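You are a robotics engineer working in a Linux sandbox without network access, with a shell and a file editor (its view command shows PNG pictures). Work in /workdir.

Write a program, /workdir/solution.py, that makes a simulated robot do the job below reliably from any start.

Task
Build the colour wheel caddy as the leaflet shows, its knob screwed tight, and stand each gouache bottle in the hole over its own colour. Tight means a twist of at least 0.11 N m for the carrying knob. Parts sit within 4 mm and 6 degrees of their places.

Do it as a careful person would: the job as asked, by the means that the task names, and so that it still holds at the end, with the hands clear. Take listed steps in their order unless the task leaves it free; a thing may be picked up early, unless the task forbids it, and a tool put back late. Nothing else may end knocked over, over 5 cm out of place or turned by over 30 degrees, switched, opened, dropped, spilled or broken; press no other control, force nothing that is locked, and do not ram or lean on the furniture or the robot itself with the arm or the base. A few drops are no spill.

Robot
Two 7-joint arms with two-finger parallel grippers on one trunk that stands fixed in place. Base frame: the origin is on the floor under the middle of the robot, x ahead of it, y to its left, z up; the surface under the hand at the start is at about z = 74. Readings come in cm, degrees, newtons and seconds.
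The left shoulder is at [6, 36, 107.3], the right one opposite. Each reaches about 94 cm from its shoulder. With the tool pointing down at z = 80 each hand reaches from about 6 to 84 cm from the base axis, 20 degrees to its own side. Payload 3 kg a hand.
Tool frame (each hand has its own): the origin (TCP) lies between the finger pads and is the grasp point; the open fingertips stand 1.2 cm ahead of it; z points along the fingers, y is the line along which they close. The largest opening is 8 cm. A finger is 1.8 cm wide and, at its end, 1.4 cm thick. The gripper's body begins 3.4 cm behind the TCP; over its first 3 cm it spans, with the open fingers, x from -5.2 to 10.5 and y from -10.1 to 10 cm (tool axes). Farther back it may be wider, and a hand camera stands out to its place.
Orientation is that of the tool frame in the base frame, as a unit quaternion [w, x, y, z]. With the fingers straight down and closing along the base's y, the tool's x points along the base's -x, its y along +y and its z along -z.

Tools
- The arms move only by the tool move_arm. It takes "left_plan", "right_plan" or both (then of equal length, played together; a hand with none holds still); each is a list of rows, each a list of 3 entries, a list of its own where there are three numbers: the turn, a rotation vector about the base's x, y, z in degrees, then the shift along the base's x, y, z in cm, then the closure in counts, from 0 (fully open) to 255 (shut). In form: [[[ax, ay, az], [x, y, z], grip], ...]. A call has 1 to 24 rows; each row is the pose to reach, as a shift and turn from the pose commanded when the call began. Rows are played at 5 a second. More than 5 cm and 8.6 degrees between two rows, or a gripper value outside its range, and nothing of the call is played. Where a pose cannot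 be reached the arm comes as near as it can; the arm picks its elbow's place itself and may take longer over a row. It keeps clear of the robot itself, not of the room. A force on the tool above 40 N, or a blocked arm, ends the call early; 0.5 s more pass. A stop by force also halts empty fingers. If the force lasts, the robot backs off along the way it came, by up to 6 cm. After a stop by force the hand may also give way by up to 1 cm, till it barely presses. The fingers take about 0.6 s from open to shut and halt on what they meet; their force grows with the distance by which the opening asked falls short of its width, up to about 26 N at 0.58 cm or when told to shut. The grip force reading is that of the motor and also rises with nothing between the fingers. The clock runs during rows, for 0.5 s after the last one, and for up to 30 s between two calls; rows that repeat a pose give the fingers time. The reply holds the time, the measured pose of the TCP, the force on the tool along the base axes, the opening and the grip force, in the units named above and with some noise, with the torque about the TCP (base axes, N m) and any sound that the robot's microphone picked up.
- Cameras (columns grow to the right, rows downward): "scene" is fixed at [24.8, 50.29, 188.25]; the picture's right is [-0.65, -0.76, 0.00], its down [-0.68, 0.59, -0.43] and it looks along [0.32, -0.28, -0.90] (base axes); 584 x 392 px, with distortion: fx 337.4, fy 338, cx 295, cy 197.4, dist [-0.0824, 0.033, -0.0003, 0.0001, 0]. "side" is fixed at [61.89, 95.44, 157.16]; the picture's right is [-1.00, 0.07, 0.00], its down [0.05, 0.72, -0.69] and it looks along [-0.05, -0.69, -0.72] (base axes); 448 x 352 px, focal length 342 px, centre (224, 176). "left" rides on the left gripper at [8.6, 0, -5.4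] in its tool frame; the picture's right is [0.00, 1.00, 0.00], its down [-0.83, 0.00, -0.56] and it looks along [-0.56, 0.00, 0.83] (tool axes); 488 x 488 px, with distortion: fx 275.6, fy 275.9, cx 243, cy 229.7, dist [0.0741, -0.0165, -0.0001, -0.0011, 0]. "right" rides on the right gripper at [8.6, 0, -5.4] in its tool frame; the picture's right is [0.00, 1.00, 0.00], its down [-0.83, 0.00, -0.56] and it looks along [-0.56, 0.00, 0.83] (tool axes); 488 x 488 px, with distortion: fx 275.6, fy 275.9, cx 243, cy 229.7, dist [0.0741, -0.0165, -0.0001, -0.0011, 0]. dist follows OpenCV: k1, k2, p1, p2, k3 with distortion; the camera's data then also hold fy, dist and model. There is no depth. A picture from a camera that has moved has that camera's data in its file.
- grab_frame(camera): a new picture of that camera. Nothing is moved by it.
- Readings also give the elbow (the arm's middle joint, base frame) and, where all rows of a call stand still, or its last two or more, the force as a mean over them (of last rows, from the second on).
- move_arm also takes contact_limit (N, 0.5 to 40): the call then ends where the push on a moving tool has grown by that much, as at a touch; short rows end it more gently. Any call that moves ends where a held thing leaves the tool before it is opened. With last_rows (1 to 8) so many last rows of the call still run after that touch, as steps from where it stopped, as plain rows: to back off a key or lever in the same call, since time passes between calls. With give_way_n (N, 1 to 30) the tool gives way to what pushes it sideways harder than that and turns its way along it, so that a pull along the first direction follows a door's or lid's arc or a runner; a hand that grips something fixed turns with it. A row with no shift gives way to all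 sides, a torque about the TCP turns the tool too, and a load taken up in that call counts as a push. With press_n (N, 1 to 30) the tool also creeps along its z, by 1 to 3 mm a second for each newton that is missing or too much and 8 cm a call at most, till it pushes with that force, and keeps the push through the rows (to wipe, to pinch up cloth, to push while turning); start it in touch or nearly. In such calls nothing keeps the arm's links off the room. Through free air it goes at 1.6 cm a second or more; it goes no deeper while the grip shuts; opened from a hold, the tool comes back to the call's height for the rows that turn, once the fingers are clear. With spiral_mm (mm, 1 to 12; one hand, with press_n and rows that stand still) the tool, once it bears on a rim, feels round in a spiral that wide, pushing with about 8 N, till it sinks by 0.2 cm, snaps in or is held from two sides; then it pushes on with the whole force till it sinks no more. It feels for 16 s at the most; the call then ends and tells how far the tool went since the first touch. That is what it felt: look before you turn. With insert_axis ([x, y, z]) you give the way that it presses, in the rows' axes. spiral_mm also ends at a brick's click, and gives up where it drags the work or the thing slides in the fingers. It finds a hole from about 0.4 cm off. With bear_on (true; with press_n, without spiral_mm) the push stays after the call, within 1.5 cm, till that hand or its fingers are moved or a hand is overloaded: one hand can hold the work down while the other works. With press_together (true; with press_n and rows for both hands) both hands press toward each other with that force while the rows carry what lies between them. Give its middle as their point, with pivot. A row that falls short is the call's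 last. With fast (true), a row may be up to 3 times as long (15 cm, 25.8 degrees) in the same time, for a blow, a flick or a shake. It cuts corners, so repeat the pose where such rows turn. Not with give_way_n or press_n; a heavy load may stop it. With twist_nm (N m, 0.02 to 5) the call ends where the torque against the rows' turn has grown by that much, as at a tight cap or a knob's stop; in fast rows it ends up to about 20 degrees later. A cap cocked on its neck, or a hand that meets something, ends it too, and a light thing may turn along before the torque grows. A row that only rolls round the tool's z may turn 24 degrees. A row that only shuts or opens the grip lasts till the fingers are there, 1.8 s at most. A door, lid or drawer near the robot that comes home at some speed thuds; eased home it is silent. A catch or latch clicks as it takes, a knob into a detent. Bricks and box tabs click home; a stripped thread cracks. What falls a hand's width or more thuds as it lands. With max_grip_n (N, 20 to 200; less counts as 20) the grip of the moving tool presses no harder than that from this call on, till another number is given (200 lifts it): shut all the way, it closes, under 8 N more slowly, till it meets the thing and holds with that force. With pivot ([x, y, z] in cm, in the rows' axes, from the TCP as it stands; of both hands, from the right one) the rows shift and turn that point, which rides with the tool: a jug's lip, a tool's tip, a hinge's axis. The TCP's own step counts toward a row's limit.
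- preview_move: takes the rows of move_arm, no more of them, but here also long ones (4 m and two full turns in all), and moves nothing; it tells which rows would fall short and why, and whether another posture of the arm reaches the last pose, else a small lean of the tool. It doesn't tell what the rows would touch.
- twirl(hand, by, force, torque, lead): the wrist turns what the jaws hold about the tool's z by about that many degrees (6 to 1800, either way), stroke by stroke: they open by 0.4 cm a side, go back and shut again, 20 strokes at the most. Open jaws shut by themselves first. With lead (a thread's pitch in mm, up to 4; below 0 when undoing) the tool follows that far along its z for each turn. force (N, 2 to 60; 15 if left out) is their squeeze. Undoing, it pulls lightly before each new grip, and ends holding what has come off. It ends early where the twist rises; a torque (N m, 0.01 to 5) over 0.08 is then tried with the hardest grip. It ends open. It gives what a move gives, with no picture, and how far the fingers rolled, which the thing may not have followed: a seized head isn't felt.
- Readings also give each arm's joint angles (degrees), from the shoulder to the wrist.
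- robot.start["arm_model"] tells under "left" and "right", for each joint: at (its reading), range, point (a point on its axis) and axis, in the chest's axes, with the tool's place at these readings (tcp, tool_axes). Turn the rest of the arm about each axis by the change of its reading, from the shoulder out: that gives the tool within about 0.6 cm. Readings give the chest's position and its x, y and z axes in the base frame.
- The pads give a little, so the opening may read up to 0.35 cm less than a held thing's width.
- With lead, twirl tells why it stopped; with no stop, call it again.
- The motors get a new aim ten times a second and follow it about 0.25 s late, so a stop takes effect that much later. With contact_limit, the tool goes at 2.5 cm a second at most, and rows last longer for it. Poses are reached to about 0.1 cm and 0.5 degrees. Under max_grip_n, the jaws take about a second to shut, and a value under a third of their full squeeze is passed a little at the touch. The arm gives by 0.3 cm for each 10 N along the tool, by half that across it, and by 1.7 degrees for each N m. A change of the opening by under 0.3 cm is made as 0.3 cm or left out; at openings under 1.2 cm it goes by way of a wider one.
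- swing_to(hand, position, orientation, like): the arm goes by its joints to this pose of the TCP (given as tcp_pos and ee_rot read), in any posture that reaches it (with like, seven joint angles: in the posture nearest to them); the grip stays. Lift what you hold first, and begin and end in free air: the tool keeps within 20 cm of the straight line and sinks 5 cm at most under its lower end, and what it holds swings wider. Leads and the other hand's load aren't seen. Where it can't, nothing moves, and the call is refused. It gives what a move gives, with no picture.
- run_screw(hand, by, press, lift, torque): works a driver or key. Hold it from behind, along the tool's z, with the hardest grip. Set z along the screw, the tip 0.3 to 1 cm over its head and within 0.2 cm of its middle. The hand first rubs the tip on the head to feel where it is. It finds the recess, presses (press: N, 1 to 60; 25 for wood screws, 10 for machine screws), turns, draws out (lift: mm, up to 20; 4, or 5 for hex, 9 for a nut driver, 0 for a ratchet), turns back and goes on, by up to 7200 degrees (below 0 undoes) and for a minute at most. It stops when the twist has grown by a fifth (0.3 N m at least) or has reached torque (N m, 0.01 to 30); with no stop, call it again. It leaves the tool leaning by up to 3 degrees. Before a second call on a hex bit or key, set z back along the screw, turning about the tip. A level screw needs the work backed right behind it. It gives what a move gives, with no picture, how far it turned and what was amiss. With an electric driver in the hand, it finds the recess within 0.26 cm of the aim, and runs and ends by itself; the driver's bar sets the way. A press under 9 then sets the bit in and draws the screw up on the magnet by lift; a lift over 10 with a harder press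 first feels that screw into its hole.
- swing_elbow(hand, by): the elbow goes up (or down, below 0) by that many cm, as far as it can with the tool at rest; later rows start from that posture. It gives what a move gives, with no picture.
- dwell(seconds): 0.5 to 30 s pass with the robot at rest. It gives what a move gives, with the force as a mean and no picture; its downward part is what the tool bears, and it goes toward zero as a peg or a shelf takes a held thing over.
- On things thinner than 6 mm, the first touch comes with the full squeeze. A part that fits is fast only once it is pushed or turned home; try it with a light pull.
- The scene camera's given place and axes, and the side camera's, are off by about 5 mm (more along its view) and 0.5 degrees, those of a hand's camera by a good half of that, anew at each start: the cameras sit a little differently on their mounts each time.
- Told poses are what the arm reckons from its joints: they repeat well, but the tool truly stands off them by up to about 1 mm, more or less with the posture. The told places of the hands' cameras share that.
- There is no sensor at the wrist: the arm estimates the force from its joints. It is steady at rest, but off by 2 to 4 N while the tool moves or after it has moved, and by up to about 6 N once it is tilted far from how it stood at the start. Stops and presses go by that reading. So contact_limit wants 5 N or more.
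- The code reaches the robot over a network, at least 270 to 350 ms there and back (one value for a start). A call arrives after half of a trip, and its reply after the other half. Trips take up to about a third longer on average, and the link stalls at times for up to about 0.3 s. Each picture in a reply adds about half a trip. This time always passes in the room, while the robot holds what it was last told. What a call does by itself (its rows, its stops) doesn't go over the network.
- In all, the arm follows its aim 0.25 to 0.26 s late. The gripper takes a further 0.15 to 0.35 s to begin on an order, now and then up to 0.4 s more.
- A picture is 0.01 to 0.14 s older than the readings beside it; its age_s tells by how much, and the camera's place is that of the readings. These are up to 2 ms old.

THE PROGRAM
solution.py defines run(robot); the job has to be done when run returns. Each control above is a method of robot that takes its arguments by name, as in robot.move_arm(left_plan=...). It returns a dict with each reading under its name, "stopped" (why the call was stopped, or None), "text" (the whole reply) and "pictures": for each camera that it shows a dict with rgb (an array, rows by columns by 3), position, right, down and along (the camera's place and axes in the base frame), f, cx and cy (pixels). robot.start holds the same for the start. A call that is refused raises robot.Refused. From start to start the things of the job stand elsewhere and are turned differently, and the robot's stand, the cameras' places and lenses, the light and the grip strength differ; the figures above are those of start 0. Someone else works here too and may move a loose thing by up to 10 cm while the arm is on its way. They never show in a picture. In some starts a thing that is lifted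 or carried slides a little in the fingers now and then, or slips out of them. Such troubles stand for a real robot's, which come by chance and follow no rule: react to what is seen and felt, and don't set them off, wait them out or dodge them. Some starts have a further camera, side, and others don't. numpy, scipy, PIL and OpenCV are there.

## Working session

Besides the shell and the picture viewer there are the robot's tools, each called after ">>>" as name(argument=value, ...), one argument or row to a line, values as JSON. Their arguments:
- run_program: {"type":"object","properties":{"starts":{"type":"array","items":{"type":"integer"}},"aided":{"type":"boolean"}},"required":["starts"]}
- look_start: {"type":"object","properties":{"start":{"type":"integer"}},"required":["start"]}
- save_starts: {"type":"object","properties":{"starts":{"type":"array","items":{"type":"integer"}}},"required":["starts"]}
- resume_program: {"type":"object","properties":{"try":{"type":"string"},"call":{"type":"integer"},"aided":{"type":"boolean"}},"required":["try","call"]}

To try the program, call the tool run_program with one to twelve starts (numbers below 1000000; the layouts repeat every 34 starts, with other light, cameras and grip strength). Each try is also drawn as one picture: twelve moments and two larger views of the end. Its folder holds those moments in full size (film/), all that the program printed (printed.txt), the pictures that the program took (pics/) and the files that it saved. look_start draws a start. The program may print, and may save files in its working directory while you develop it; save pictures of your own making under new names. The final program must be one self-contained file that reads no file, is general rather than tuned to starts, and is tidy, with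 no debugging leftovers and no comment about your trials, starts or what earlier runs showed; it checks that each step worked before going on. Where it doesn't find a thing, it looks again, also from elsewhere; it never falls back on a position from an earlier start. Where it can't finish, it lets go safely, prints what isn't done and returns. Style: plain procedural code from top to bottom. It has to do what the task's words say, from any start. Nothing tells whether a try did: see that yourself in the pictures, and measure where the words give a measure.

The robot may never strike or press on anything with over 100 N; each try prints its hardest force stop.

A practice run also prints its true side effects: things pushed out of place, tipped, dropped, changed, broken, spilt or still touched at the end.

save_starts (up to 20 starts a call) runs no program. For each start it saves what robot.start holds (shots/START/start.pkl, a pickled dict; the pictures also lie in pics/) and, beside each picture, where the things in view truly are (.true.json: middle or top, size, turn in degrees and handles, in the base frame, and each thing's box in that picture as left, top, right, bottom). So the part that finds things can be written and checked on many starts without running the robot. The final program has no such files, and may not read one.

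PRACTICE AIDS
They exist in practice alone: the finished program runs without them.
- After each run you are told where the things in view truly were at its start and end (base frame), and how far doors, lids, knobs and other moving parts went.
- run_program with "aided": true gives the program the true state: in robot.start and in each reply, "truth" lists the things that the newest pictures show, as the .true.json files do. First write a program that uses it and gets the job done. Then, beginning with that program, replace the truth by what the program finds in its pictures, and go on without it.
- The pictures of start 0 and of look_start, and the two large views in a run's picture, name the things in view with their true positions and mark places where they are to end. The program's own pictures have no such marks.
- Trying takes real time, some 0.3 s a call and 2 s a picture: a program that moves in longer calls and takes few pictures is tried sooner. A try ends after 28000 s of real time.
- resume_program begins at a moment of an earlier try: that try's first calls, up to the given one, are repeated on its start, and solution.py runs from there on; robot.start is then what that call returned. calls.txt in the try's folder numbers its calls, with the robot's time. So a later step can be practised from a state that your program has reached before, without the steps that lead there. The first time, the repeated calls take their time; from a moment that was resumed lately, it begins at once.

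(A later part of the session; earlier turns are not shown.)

```bash
cd /workdir && ls && wc -l src/*.py && cat build.py && cat x_drop.py
```

```text
board.pkl
build.py
cal.pkl
caldata.pkl
cam.py
dbg.py
drops.py
e.py
e1.py
e2.py
e3.py
e4.py
e5.py
e6.py
ed.py
exp
feelstat.py
lay.py
lg.py
mis.sh
mont.py
off.py
pics
pm.py
runs
sh.py
shots
sm.sh
solution.py
src
src_bak8
start0
sv.py
t.py
t1.py
t10.py
t11.py
t12.py
t13.py
t14.py
t15.py
t16.py
t17.py
t18.py
t19.py
t2.py
t20.py
t21.py
t22.py
t23.py
t24.py
t25.py
t26.py
t27.py
t28.py
t3.py
t4.py
t40.py
t41.py
t42.py
t43.py
t44.py
t45.py
t46.py
t47.py
t48.py
t49.py
t5.py
t50.py
t6.py
t7.py
t8.py
t9.py
t_cloth.py
t_w.py
truth.py
v
why.py
x_drop.py
   182 src/a_head.py
   172 src/b_vision.py
   462 src/c_find.py
   291 src/d_arm.py
   288 src/e_stock.py
   619 src/f_handle.py
   184 src/g_run.py
  2198 total
import glob,sys
# build.py [final] [checkpoint.pkl] [experiment.py]
src=''.join(open(f).read() for f in sorted(glob.glob('/workdir/src/*.py')))
if 'final' in sys.argv:
    src='\n'.join(l for l in src.split('\n') if not l.endswith('#D')).replace('  #F','')
else:
    src='\n'.join(l for l in src.split('\n') if not l.endswith('#F'))
    d=open('/workdir/dbg.py').read()
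    for a in sys.argv[1:]:
        if a.endswith('.pkl'): d=d.replace('RESUME = None','RESUME = %r'%('/workdir/runs/'+a))
        if a.endswith('.py'): d+='\n'+open(a).read()
    src+=d
compile(src,'solution.py','exec'); open('/workdir/solution.py','w').write(src); print(len(src.split('\n')),'lines')

DROPS = dict(plate=3, knob=2, bottle=3, pillar=0)
_put_in = put_in
MISHAP_LIMIT = 22
def put_in(hand, slot):
    kind = kind_of(slot)
    rng = DBG.setdefault("rng", np.random.default_rng(int(1000 * abs(state["base"]["c"][1]))))
    if DROPS[kind] and (kind != "bottle" or rng.random() < 0.4):
        DROPS[kind] -= 1
        P, R = choose_release(hand, seat(slot))
        rise = dict(plate=7.5, knob=6, bottle=11, pillar=9)[kind]
        off = unit(flat(pose(hand)[0] - P)) @ turn([0, 0, rng.uniform(-25, 25)]) * rng.choice([0.5, 2, 4, 6, 9, 12, 15])
        travel(hand, P + off + rise * UP, R)
        note("MISHAP forced drop", kind, off)
        set_opening(hand, opening(hand) + 1)
        set_opening(hand, opening(hand) + 0.4)
        shut(hand)
        raise RuntimeError("dropped")
    return _put_in(hand, slot)
```

```bash
cd /workdir && cat src/g_run.py
```

```text
# ---------------------------------------------------------------- the job

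def inspect(thing):
    """Look closely at a thing that lies or is in doubt; false if it is not there."""
    views = look_at(middle(thing), 3, height=22)
    dump("inspect", (views, thing))  #D
    if views and not (follow(thing, views) and (thing["kind"] != "pillar" or thing["score"] > 0.45)):
        if thing["kind"] == "pillar":
            state["no pillar"].append(middle(thing))
        forget(thing)
        take_stock(views)
        return False
    for other in state["loose"]:
        if other is not thing and norm(middle(other) - middle(thing)) < 12 and len(in_sight(other, views)) > 1:
            follow(other, views)
    if thing["kind"] == "bottle":
        beside = on_grid(state["cloth"], point_on(thing, 7 * UP) + polar(3.5, np.arange(8) * 45.0)).max() > state["desk"] + 1
        thing["covered"] = beside or mean_likeness(side_colours(thing, views, others(thing), 5.5, 7), thing["paint"]) < 0.6
    thing["inspected"] = True
    return True


def on_base(thing):
    return norm(flat(middle(thing) - state["base"]["c"])) < BASE_APOTHEM


def blockers(thing, planner):
    """The fewest things that have to go before a planner finds a plan for a thing; pillars come out again for what lies between them."""
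    free = PILLARS * bool(on_base(thing) and "plate" not in state["built"])
    near = [t for t in others(thing) if t["kind"] in RIMS and ("slot" not in t or t["slot"] in free) and norm(middle(t) - middle(thing)) < 32]
    near.sort(key=lambda t: ("slot" not in t, -norm(middle(t) - middle(thing))))
    if not planner(thing, near):
        return []
    for other in list(near):
        fewer = [t for t in near if t is not other]
        if fewer and planner(thing, fewer):
            near = fewer
    return near


def cut_off():
    """The bottles that the filled caddy would make much harder to reach."""
    def ease(thing, things):
        return min(hold_costs(hand, levelled(thing), holds_on(thing), things, 8).min() for hand in HANDS)

    filled = [state["base"]] + [seat(slot) for slot in SLOTS]
    near = [t for t in loose("bottle") if not t.get("moves") and norm(t["c"] - state["base"]["c"]) < 35]
    return [t for t in near if ease(t, filled) > ease(t, caddy()) + 2.5]


def choices(*groups):
    """Things with a planner to try on each: the wanted ones, those in their way, rolling, and last the awkward grips."""
    for wanted in groups:
        easy = [(thing, partial(plan_for, slots=slots, limit=AWKWARD)) for thing, slots in wanted]
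        yield from easy
        for thing, planner in easy:
            for other in blockers(thing, planner):
                yield other, partial(plan_for, limit=AWKWARD)
        yield from ((thing, rolling_plan) for thing, _ in wanted if thing.get("rolls", 0) < 2)
        for thing, slots in wanted:
            for planner in (partial(plan_for, slots=slots), rolling_plan):
                yield thing, planner
                for other in blockers(thing, planner):
                    yield other, plan_for
                    yield from ((t, plan_for) for t in blockers(other, plan_for))
                    yield other, rolling_plan


def advance(slots):
    """Make one move, or take one look, that brings one of the slots nearer to being filled."""
    kind = kind_of(slots[0])
    things = sorted(loose(kind), key=lambda t: (
        len(t.get("tried", ())) // 2, not on_base(t), not t.get("moves"), is_upright(t) == (kind == "pillar"), t["score"] < 0.6))
    wanted = [(t, [t["paint"]] if kind == "bottle" else slots) for t in things if kind != "bottle" or t["paint"] in slots]
    early = cut_off() if kind == "knob" else [t for t in things if kind == "pillar" and on_base(t)]
    for thing, planner in choices([(t, slots * (kind == "pillar" and len(early) == 1)) for t in early], wanted):
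        if not thing.get("inspected") and (not is_upright(thing) or thing["score"] < 0.6) and not inspect(thing):
            return
        plan = planner(thing)
        if plan:
            return carry_out(thing, plan) if "goal" in plan else roll_aside(thing, plan)
    for thing in loose(kind) * (kind == "pillar"):
        state["no pillar"].append(middle(thing))
        forget(thing)
    if not lacking(kind):
        raise RuntimeError(f"there is no way to bring the {kind} to its place")
    search()


def carry_out(thing, plan):
    hand, goal = plan["hand"], plan["goal"]
    note("PLAN", thing["kind"], thing.get("paint"), middle(thing), "tilt %.0f" % tilt(thing), hand, plan["hold"], "cost %.1f" % plan["cost"], goal.get("slot"), goal["c"], tilt(goal).round())  #D
    if "slot" in thing:
        state["built"].remove(thing.pop("slot"))
        state["loose"].append(thing)
    state["doubt"] = middle(thing)
    take(thing, plan)
    state["doubt"] = None
    lift(hand)
    check_hold(hand)
    if "slot" in goal:
        put_in(hand, goal["slot"])
    else:
        set_down(hand, goal)


def recover():
    """After a mishap: free the hand, then see anew how the caddy and the things around the mishap are."""
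    hand = max(HANDS, key=lambda h: norm(pose(h)[0] - park_place(h)))
    if state["held"]:
        put_aside(hand)
    place = pose(hand)[0] if state["doubt"] is None else state["doubt"]
    state["held"], state["doubt"] = None, None
    views = look_at(flat(place) + state["desk"] * UP, 4, height=31)
    find_lacking(views, [])
    views += check_caddy()
    take_stock(views, dropped=True)
    dump("recover", views)  #D


def build():
    """Work through the leaflet's steps, going back to any part that turns out not to sit."""
    mishaps, ready, troubled, checked = 0, False, False, 0
    ready = bool(RESUME)  #D
    for _ in range(90):
        if checkpoint(state["built"][-1:]):  #D
            return  #D
        done = next((k for k, step in enumerate(STEPS) if not set(step) <= set(state["built"])), len(STEPS))
        try:
            if not ready:
                set_up()
                ready = True
            elif troubled:
                recover()
                troubled = False
            elif done > 2 and not state["tight"]:
                tighten()
            elif done in (0, 3, 4) and state["carries"] < 4 and norm(easier_place() - state["base"]["c"]) > 1.5:
                carry_caddy(easier_place())
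            elif done == len(STEPS) and norm(state.get("caddy home", state["base"]["c"]) - state["base"]["c"]) > 3.2:
                carry_caddy(state["caddy home"])
            elif done in (1, len(STEPS)) and checked != done:
                check_caddy()
                checked = done
            elif done == len(STEPS):
                return
            else:
                checked = min(checked, done)
                advance([slot for slot in STEPS[done] if slot not in state["built"]])
        except (RuntimeError, state["robot"].Refused) as mishap:
            note("MISHAP", mishap, "at call", DBG["n"], loud=1)  #D
            print("Mishap:", mishap)  #F
            mishaps, troubled = mishaps + (1 if ready else 8), ready
        if mishaps > MISHAP_LIMIT or state["surveys"] > 8:
            return


def finish():
    """Let go of anything that is still held, and take both hands clear."""
    for hand in sorted(HANDS, key=lambda h: -norm(pose(h)[0] - park_place(h))):
        try:
            if state["held"] and state["held"]["hand"] == hand:
                lower_and_let_go(hand)
            park(hand)
        except (RuntimeError, state["robot"].Refused) as mishap:
            print("Mishap:", mishap)


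def run(robot):
    state.update(robot=robot, reading=robot.start, held=None, fallen=None, doubt=None, built=[], tight=False, surveys=0, carries=0,
                 cloth=np.zeros(GRID.shape[:2], np.float32), grip={h: 0 for h in HANDS})
    state["no pillar"] = []
    state["tints"] = {}  #D
    if resume(robot):  #D
        return build(), finish(), report()  #D
    state.update(arms=robot.start["arm_model"], chest=np.array(robot.start["chest position"]))
    build()
    finish()
    missing = [slot for slot in SLOTS if slot not in state["built"]]
    missing += ["the knob's tightening"] * (not state["tight"])
    print("Not done: " + ", ".join(missing) if missing else "The caddy is built and filled.")
    report()  #D
```

```bash
cd /workdir && cat src/e_stock.py
```

```text
# ---------------------------------------------------------------- what is where

def kind_of(slot):
    return "bottle" if slot in HUE else slot.split()[0]


def seat(slot):
    """The place of a part in the caddy."""
    if slot in HUE:
        local = polar(BOTTLE_RING, 45 * list(HUE).index(slot)) - POCKET_DEPTH * UP
    elif slot in PILLARS:
        local = polar(PIN_RING, 45 + 90 * PILLARS.index(slot)) - PEG * UP
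    else:
        local = (PILLAR_BODY + PLATE_THICK + BOSS * (slot == "knob")) * UP
    return make(kind_of(slot), point_on(state["base"], local), state["base"]["R"], slot=slot, score=0.8)


def caddy():
    return [state["base"]] + [seat(slot) for slot in state["built"]] if state["base"] else []


def others(*things):
    return [t for t in all_things() if not any(t is u or t.get("slot", 0) == u.get("slot", 1) for u in things)]


def loose(kind):
    return [t for t in state["loose"] if t["kind"] == kind]


def lacking(kind):
    return sum(kind_of(slot) == kind for slot in SLOTS if slot not in state["built"]) - len(loose(kind))


def forget(thing):
    state["loose"] = [t for t in state["loose"] if t is not thing]


def is_there(thing, views, rest):
    """Whether the views bear out a fitted thing."""
    if thing["kind"] == "bottle" and tilt(thing) > 30:
        paint = max(mean_likeness(side_colours(thing, views, rest, *band), thing["paint"]) for band in ((0.3, 0.9), (4.6, 6.8)))
        return thing["score"] > 0.33 and paint > (0.12 if thing["score"] > 0.52 else 0.4)
    if thing["kind"] == "pillar":
        floats = tilt(thing) < 3 and thing["c"][2] > support(middle(thing)) + 0.9
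        return thing["score"] > 0.36 and not floats and solid_distance(middle(thing)[None], solids_of(rest))[0] > 0.3
    return thing["score"] > 0.42


def in_sight(thing, views):
    ends = point_on(thing, [[0, 0, 0.3], [0, 0, length(thing["kind"]) / 2], [0, 0, length(thing["kind"])]])
    solids = solids_of(others(thing))
    return [v for v in views if sees(v, ends, solids).sum() > 1 and norm(camera(v)[0] - ends[1]) < 48]


def support(points):
    """The height of the ground, or of the top of what is built, under some points."""
    top = (seat("plate") if "plate" in state["built"] else state["base"])["c"]
    return np.where((norm(flat(points - top)) < BASE_APOTHEM) & (points[..., 2] > top[2] - 1), top[2], ground(points))


def laid_flat(thing):
    """A pillar or bottle that seems to lie on a level top, put exactly there."""
    centre, radius = middle(thing), state["scale"] * max(r for _, _, r in STACK[thing["kind"]])
    if thing["kind"] == "knob" or abs(tilt(thing) - 90) > 3 or abs(centre[2] - support(centre) - radius) > 0.25:
        return thing
    R = turn_onto(thing["R"][:, 2], flat(thing["R"][:, 2]))
    return dict(thing, c=flat(centre) + (support(centre) + radius) * UP + R @ (thing["c"] - centre), R=R @ thing["R"])


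def follow(thing, views, slack=0.6):
    """Bring a loose thing's pose up to date; false if it is no longer there."""
    rest = others(thing)
    again = refine(thing, views, rest, slack)
    again = polish(again, views, rest) if len(views) > 2 or thing["kind"] == "bottle" and tilt(thing) < 8 else again
    if not is_there(again, views, rest) and tilt(thing) > 30:
        across = unit(np.cross(thing["R"][:, 2], UP))
        seeds = [dict(thing, c=thing["c"] + k * across) for k in (-2.4, -1.2, 1.2, 2.4)]
        again = max((refine(seed, views, rest, 0.9) for seed in seeds), key=lambda t: t["score"])
    note("follow", thing["kind"], thing.get("paint"), middle(again), "moved", middle(again) - middle(thing), "tilt %.1f score %.2f" % (tilt(again), again["score"]), truth_error(again))  #D
    if is_there(again, views, rest):
        thing.update(laid_flat(again))
    return is_there(again, views, rest)


def name_bottles():
    """Give each loose bottle one of the paints that are still to be placed; green and teal tell how far all hues are off."""
    bottles, paints = loose("bottle"), [p for p in HUE if p not in state["built"]]
    for bottle in bottles:
        state["tints"].update({p: wrap(bottle["hue"] - HUE[p]) for p in ("green", "teal") if abs(wrap(bottle["hue"] - HUE[p])) < 15})
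    tint = 0.4 * sum(state["tints"].values())
    misfit = np.array([[wrap(b["hue"] - tint - HUE[p]) ** 2 for p in paints] for b in bottles]).reshape(len(bottles), len(paints))
    named = {i: paints[k] for i, k in zip(*linear_sum_assignment(np.minimum(misfit, 30 ** 2))) if misfit[i, k] < 20 ** 2}
    for i, bottle in enumerate(bottles):
        bottle["paint"] = named.get(i)
        if i not in named:
            forget(bottle)


def add_bottles(bottles, views):
    for bottle in bottles:
        state["loose"].append(dict(bottle, hue=bottle_hue(bottle, views, all_things())))
    name_bottles()


def unseen_paints():
    return set(HUE) - {bottle["paint"] for bottle in loose("bottle")} - set(state["built"])


def caddy_floor():
    """The top of what is built, as a floor that a dropped part may lie on."""
    floor = support(GRID + 200 * UP)
    return np.where(floor > ground(GRID), floor, np.inf)


def find_lacking(views, floors):
    if lacking("plate") and views:
        state["loose"] += find_plate(views, all_things())
    for floor in floors:
        if lacking("bottle"):
            add_bottles(find_standing_bottles(views, all_things(), floor), views)
        for paint in sorted(HUE, key=lambda p: p not in unseen_paints()):
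            if any(abs(wrap(HUE[p] - HUE[paint])) < 40 for p in unseen_paints()):
                add_bottles(find_lying_bottle(views, all_things(), floor, paint), views)
        if lacking("knob"):
            state["loose"] += find_knob(views, all_things(), floor)
    if lacking("pillar"):
        found = sorted((p for floor in floors for p in find_pillars(views, all_things(), floor)), key=lambda p: -p["score"])
        note("pillar scores", [(middle(p)[:2].round(), round(tilt(p)), round(p["score"], 2)) for p in found[:7]])  #D
        found = [p for p in found if p["score"] > 0.48 - 0.04 * state["surveys"] and is_there(p, views, all_things())
                 and all(norm(middle(p) - place) > 1 for place in state["no pillar"])]
        state["loose"] += found[:lacking("pillar")]


def take_stock(views, dropped=False):
    """Check the known loose things against the views, and search the views for those that lack."""
    for thing in list(state["loose"]):
        if len(in_sight(thing, views)) > 1 and not follow(thing, views):
            forget(thing)
    if dropped and views:
        find_in_seats(views)
    if views:
        find_lacking(views, [desk_floor()] + [caddy_floor()] * dropped)
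    for thing in state["loose"]:  #D
        note("stock", thing["kind"], thing.get("paint"), "%.0f" % (thing.get("hue") or 0), middle(thing), "tilt %.0f score %.2f" % (tilt(thing), thing["score"]), truth_error(thing))  #D


def sweep(hand, places, yaw, pitch):
    """Pictures from those of some places over the desk that the hand can get to."""
    R = tool_axes(yaw, pitch)
    P = np.array([[x, y, state["desk"] + 29] for x, y in places], float)
    views, fine = [], np.isfinite(pose_costs(hand, P, np.tile(R, (len(P), 1, 1)), 8, all_things()))
    make_way_for(hand)
    widen(hand)
    for place in P[fine]:
        travel(hand, place, R)
        views.append(look(hand))
    return views


def survey(turned=0):
    """Pictures of the whole desk, taken along the board; each round looks from other places."""
    board, views = state["board"], []
    shift = (0, 7, -6)[turned % 3]
    for hand in HANDS:
        columns = [c for c in np.arange(-52, 53, 17) + shift if (point_on(board, [0, c, 0])[1] > 2) == (hand == "left")]
        rows = [(v + shift / 2, u) for k, u in enumerate(columns) for v in (-27, -9, 8)[::1 - 2 * (k % 2)]]
        places = [(board["c"] + board["R"] @ [v, u, 0])[:2] for v, u in rows]
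        if places:
            views += sweep(hand, places, (0, -25, 25)[turned % 3] * SIDE[hand], 5)
    return views


def set_up():
    """Find the base and the furniture, calibrate both hand cameras and take stock of the parts."""
    state.update(base=None, leaflet=None, loose=[], tints={}, desk=DESK_HEIGHT, scale=0.97, eye={h: np.zeros(6) for h in HANDS},
                 calibrated={h: False for h in HANDS}, white={h: np.array([215.0, 195, 170]) for h in HANDS})
    views = sweep("left", [(46, 42), (66, 42), (66, 18), (48, 10)], 0, 10)
    views += sweep("right", [(48, -10), (66, -6), (66, -30), (46, -30)], 0, 10)
    base = find_base(views)
    if not base:
        views += sweep("right", [(58, -18), (56, 4)], 25, 0) + sweep("left", [(56, 30), (58, 6)], -25, 0)
        base = find_base(views)
    if not base:
        raise RuntimeError("the base was not found")
    for hand in HANDS:
        state["base"] = base
        own = [v for v in views if v["hand"] == hand] + look_at(base["c"], 5, [hand], 26)
        base = calibrate(hand, own, base, hand == HANDS[0])
    state["base"], state["desk"] = base, base["c"][2] - BASE_THICK * state["scale"] - BOARD_THICK
    find_furniture(views)
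    views += survey()
    find_furniture(views)
    take_stock(views)
    find_cloth(views, all_things())
    dump("survey", views)  #D
    while state["surveys"] < 2 and any(lacking(kind_of(slot)) for slot in SLOTS):
        state["surveys"] += 1
        views += survey(state["surveys"])
        take_stock(views)


def search():
    """Look all over the desk, from new places each time, for a thing that has gone missing."""
    state["surveys"] += 1
    take_stock(survey(state["surveys"]), dropped=True)


def measure_caddy(views, carried=()):
    """Bring the poses of the base and of the plate on it up to date; false if they are not where they were."""
    base, reaches = state["base"], (12, 8, 5, 3, 2, 2)
    if "plate" in state["built"]:
        plate = seat("plate")
        found = fit(plate, views, [0.5, 0.5, 0.15], [0, 0, 4], reaches, solids_of(others(plate) + list(carried)))
        note("plate", found["c"] - plate["c"], "%.2f" % wrap(heading(found["R"][:, 0]) - heading(plate["R"][:, 0])), "score %.2f" % found["score"], found["seen"])  #D
        if found["score"] < 0.55:
            return False
        seed = dict(base, c=base["c"] + found["c"] - plate["c"], R=found["R"])
        base = fit(seed, views, [0.1, 0.1, 0.03], [0, 0, 1], (4, 3, 2), solids_of(all_things()[1:] + list(carried)))
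        base, state["plate"] = base if base["score"] > 0.6 else dict(seed, score=1), found
    else:
        base = fit(base, views, [0.5, 0.5, 0.15], [0, 0, 4], reaches, solids_of(all_things()[1:] + list(carried)))
    note("base", base["c"] - state["base"]["c"], "%.2f" % wrap(heading(base["R"][:, 0]) - heading(state["base"]["R"][:, 0])), "score %.2f" % base["score"], base["seen"], truth_error(base))  #D
    if base["score"] > 0.45:
        state["base"] = base
    return base["score"] > 0.45


def fit_at_seat(slot, views):
    part = seat(slot)
    twist, solids = [3, 3, 3 * (slot == "plate")], solids_of(others(part))
    home = fit(part, views, [0.2, 0.2, 0.1], twist, (5, 3, 2, 2), solids)
    found = best_fit([dict(part, c=part["c"] + rise * UP) for rise in (0, 0.8, 1.6)], views, [0.2, 0.2, 0.4], twist, (7, 5, 3, 2, 2), solids)
    found = home if home["score"] > 0.9 * found["score"] else found
    note("seated?", slot, middle(found) - middle(part), "tilt %.1f score %.2f" % (tilt(found), found["score"]), found["seen"], truth_error(found))  #D
    return make(part["kind"], found["c"], found["R"], score=found["score"], seen=found["seen"])


def sits(thing, slot):
    off = middle(thing) - middle(seat(slot))
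    return norm(flat(off)) < 0.36 and abs(off[2]) < (1.2 if slot == "knob" else 0.36) and tilt(thing) < 5


def check_seat(slot, views):
    """Whether the views show a part at its place; if not, it counts as loose again."""
    found = fit_at_seat(slot, views)
    if found["seen"] < 30 or found["score"] > 0.4 and sits(found, slot):
        return True
    note("NOT SEATED", slot)  #D
    dump("unseated", views)  #D
    state["built"].remove(slot)
    if found["score"] > 0.5:
        state["loose"].append(dict(found, hue=HUE.get(slot)))
        name_bottles()
    return False


def find_in_seats(views):
    """Look for a dropped part in the caddy's open seats; one that fell home counts as built."""
    slots = next((step for step in STEPS[:3] if not set(step) <= set(state["built"])), HUE)
    for slot in [s for s in slots if s not in state["built"]]:
        found = fit_at_seat(slot, views)
        if not lacking(kind_of(slot)) or found["score"] < 0.55 or found["seen"] < 60:
            continue
        if slot in HUE:
            found["hue"] = bottle_hue(found, views, all_things())
        state["loose"].append(found)
        name_bottles()
        if slot != "knob" and found.get("paint", slot) == slot and sits(found, slot):
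            forget(found)
            state["built"].append(slot)


def check_caddy():
    """Look the caddy over: find it again if it was moved, and check the parts that show."""
    views = look_at(state["base"]["c"] + 3 * UP, 3, height=29)
    if not measure_caddy(views):
        views += look_at(state["base"]["c"], 4, height=36)
        state["base"] = find_base(views) or state["base"]
        if not measure_caddy(views) and "plate" in state["built"]:
            check_seat("plate", views)
        if not measure_caddy(views):
            raise RuntimeError("the caddy was not found again")
    fixed = PILLARS * ("plate" in state["built"]) + ("plate", "knob") * state["tight"]
    for slot in [s for s in state["built"] if s not in fixed]:
        check_seat(slot, views)
    return views
```

```bash
cd /workdir && cat src/a_head.py
```

```text
"""Build the colour wheel caddy and stand each gouache bottle over its own colour.

Lengths are in cm and angles in degrees. A thing is a dict with its kind, its
origin "c" and its axes "R" (z runs along its own upright axis).
"""
from functools import partial

import cv2
import numpy as np
from scipy.optimize import least_squares, linear_sum_assignment
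from scipy.spatial.transform import Rotation

UP = np.array([0.0, 0.0, 1.0])
HANDS = ("left", "right")
SIDE = {"left": 1, "right": -1}
TOOL_DOWN = np.diag([-1.0, 1.0, -1.0])
STRAIGHT_ELBOW, LINK_RADIUS, RELEASE_SLACK, SNUG, ROLLING_WIDTH = 38, 6.2, 0.9, 0.5, 1.8
CAMERA_AT = np.array([8.6, 0.0, -5.4])
CAMERA_AXES = np.array([[0, 1, 0], [-0.8281, 0, -0.5607], [-0.5607, 0, 0.8281]])

# The paints' hues, in the order of the base's sectors (anticlockwise from above), and the leaflet's steps.
HUE = {"red": 6, "orange": 23, "yellow": 47, "green": 113, "teal": 184, "blue": 230, "purple": 266, "pink": 332}
PILLARS = ("pillar 1", "pillar 2", "pillar 3", "pillar 4")
STEPS = (PILLARS, ("plate",), ("knob",), ("green", "yellow", "orange", "red"), ("pink", "purple", "blue", "teal"))
SLOTS = sum(STEPS, ())
ROD_GRIP, KNOB_GRIP, KNOB_TWIST, EASY_REACH, AWKWARD, MISHAP_LIMIT = 6.5, 5.2, 0.3, 73.5, 11, 30
MISHAP_LIMIT = 9  #D

# Nominal sizes; one common scale is measured on the base.
BASE_APOTHEM, PLATE_APOTHEM = 10.5, 9.1
BOTTLE_RING, PIN_RING, PLATE_HOLE = 6.774, 3.39, 1.67
BASE_THICK, PLATE_THICK, BOARD_THICK = 2.2, 0.6, 0.6
POCKET_DEPTH, PEG, PILLAR_BODY, BOSS = 0.87, 0.8, 4.0, 1.6
BOARD_HALF, LEAFLET_HALF, LEAFLET_TALL, LEAFLET_LEAN, DESK_HEIGHT = (17.0, 40.0), 21.0, 29.7, 22.5, 74.0
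HOLDERS_AT, HOLDERS_HALF = np.array([-12.35, 26.2, 0]), np.array([1.7, 9.9, 1.25])
# Each kind as a stack of cylinders (from, to, radius) along its z, and the rims (z, radius) that show.
STACK = {"pillar": [(0, 0.8, 0.36), (0.8, 4.8, 0.75), (4.8, 5.6, 0.36)],
         "bottle": [(0, 7.2, 1.58), (7.2, 10.0, 1.27)],
         "knob": [(0, 3.95, 1.07), (3.95, 6.15, 1.72), (6.15, 6.5, 1.3)],
         "plate": [(-0.6, 0, 9.5), (0, 1.6, 1.59)],
         "base": [(-2.2, 0, 11.0), (0, 7.4, 0.36)],
         "board": [], "leaflet": []}
RIMS = {"pillar": [(0, 0.3), (0.8, 0.75), (4.8, 0.75), (5.6, 0.3)],
        "bottle": [(0.05, 1.58), (1.1, 1.58), (4.25, 1.58), (7.6, 1.27), (10.0, 1.27), (10.0, 0.89)],
        "knob": [(0, 1.07), (6.5, 1.3)]}

# The part of the desk that is searched, as a grid.
CELL = 0.2
GRID = np.stack(np.meshgrid(np.arange(22, 112, CELL), np.arange(-78, 76, CELL), [0.0], indexing="ij"), -1)[:, :, 0]

state = {}


# ---------------------------------------------------------------- geometry

def norm(v):
    return np.linalg.norm(v, axis=-1)


def unit(v):
    v = np.asarray(v, float)
    return v / np.maximum(norm(v), 1e-9)[..., None]


def flat(v):
    return np.asarray(v, float) * [1, 1, 0]


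def polar(radius, angle):
    a = np.radians(angle)
    return np.stack([radius * np.cos(a), radius * np.sin(a), 0 * (radius * a)], -1)


def heading(v):
    return np.degrees(np.arctan2(v[..., 1], v[..., 0]))


def wrap(angle, period=360):
    return (angle + period / 2) % period - period / 2


def turn(vector):
    return Rotation.from_rotvec(np.radians(vector)).as_matrix()


def turn_vector(R):
    return np.degrees(Rotation.from_matrix(R).as_rotvec())


def angle_between(a, b):
    return np.degrees(np.arccos(np.clip((unit(a) * unit(b)).sum(-1), -1, 1)))


def turn_onto(a, b):
    """The shortest turn that takes direction a to direction b."""
    return turn(unit(np.cross(a, b)) * angle_between(a, b))


def tool_axes(yaw, pitch=0):
    """Fingers down; a positive pitch points them toward the hand camera's side."""
    return turn([0, 0, yaw]) @ turn([0, pitch, 0]) @ TOOL_DOWN


def make(kind, c, R=None, **more):
    return dict(kind=kind, c=np.array(c, float), R=np.eye(3) if R is None else R, **more)


def point_on(thing, local):
    return thing["c"] + state["scale"] * np.asarray(local, float) @ thing["R"].T


def placed(P, R, points):
    return P[:, None] + np.einsum("nij,kj->nki", R, points)


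def in_tool(thing, P, R):
    return dict(thing, c=(thing["c"] - P) @ R, R=R.T @ thing["R"])


def in_room(thing, P, R):
    return dict(thing, c=P + R @ thing["c"], R=R @ thing["R"])


def length(kind):
    return STACK[kind][-1][1]


def middle(thing):
    return point_on(thing, [0, 0, length(thing["kind"]) / 2 if thing["kind"] in RIMS else 0])


def lying(kind, centre, yaw, rise=0):
    R = turn([0, 0, yaw]) @ turn([0, 90 - rise, 0])
    return make(kind, centre - state["scale"] * length(kind) / 2 * R[:, 2], R)


def tilt(thing):
    return angle_between(thing["R"][:, 2], UP)


def cylinders(thing):
    """A thing as cylinders (foot, axis, height, radius, middles of the holes that one can see through)."""
    s, kind = state["scale"], thing["kind"]
    holes = point_on(thing, polar(BOTTLE_RING, np.arange(8) * 45.0)) if kind == "plate" else ()
    return [(point_on(thing, [0, 0, a]), thing["R"][:, 2], (b - a) * s, r * s, holes if a < 0 else ()) for a, b, r in STACK[kind]]


def solids_of(things, but=None):
    return [c for t in things if t is not but for c in cylinders(t)]


def cylinder_distance(points, foot, axis, height, radius):
    p = points - foot
    a = p @ axis
    out = np.sqrt(np.maximum((p * p).sum(-1) - a * a, 0)) - radius
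    a = np.abs(a - height / 2) - height / 2
    return np.hypot(np.maximum(a, 0), np.maximum(out, 0)) + np.minimum(np.maximum(a, out), 0)


def box_distance(points, centre, R, half):
    d = np.abs((points - centre) @ R) - half
    return norm(np.maximum(d, 0)) + np.minimum(d.max(-1), 0)


def hidden(points, eye, solids, slack):
    """Which points lie behind one of the cylinders, each shrunk by the slack."""
    out = np.zeros(len(points), bool)
    ray = eye - points
    for foot, axis, height, radius, holes in solids:
        p = points - foot
        a, da = p @ axis, ray @ axis + 1e-9
        t1, t2 = (slack - a) / da, (height - slack - a) / da
        lo, hi = np.maximum(np.minimum(t1, t2), 0), np.minimum(np.maximum(t1, t2), 1)
        p, d = p - a[:, None] * axis, ray - da[:, None] * axis
        t = np.clip(-(p * d).sum(1) / ((d * d).sum(1) + 1e-9), lo, hi)
        behind = (lo < hi) & (norm(p + t[:, None] * d) < radius - slack)
        for hole in holes:
            gaps = [norm(np.cross(points + t[:, None] * ray - hole, axis)) for t in (lo, hi)]
            behind &= np.maximum(*gaps) > PLATE_HOLE * state["scale"] - 0.1
        out |= behind
    return out
```

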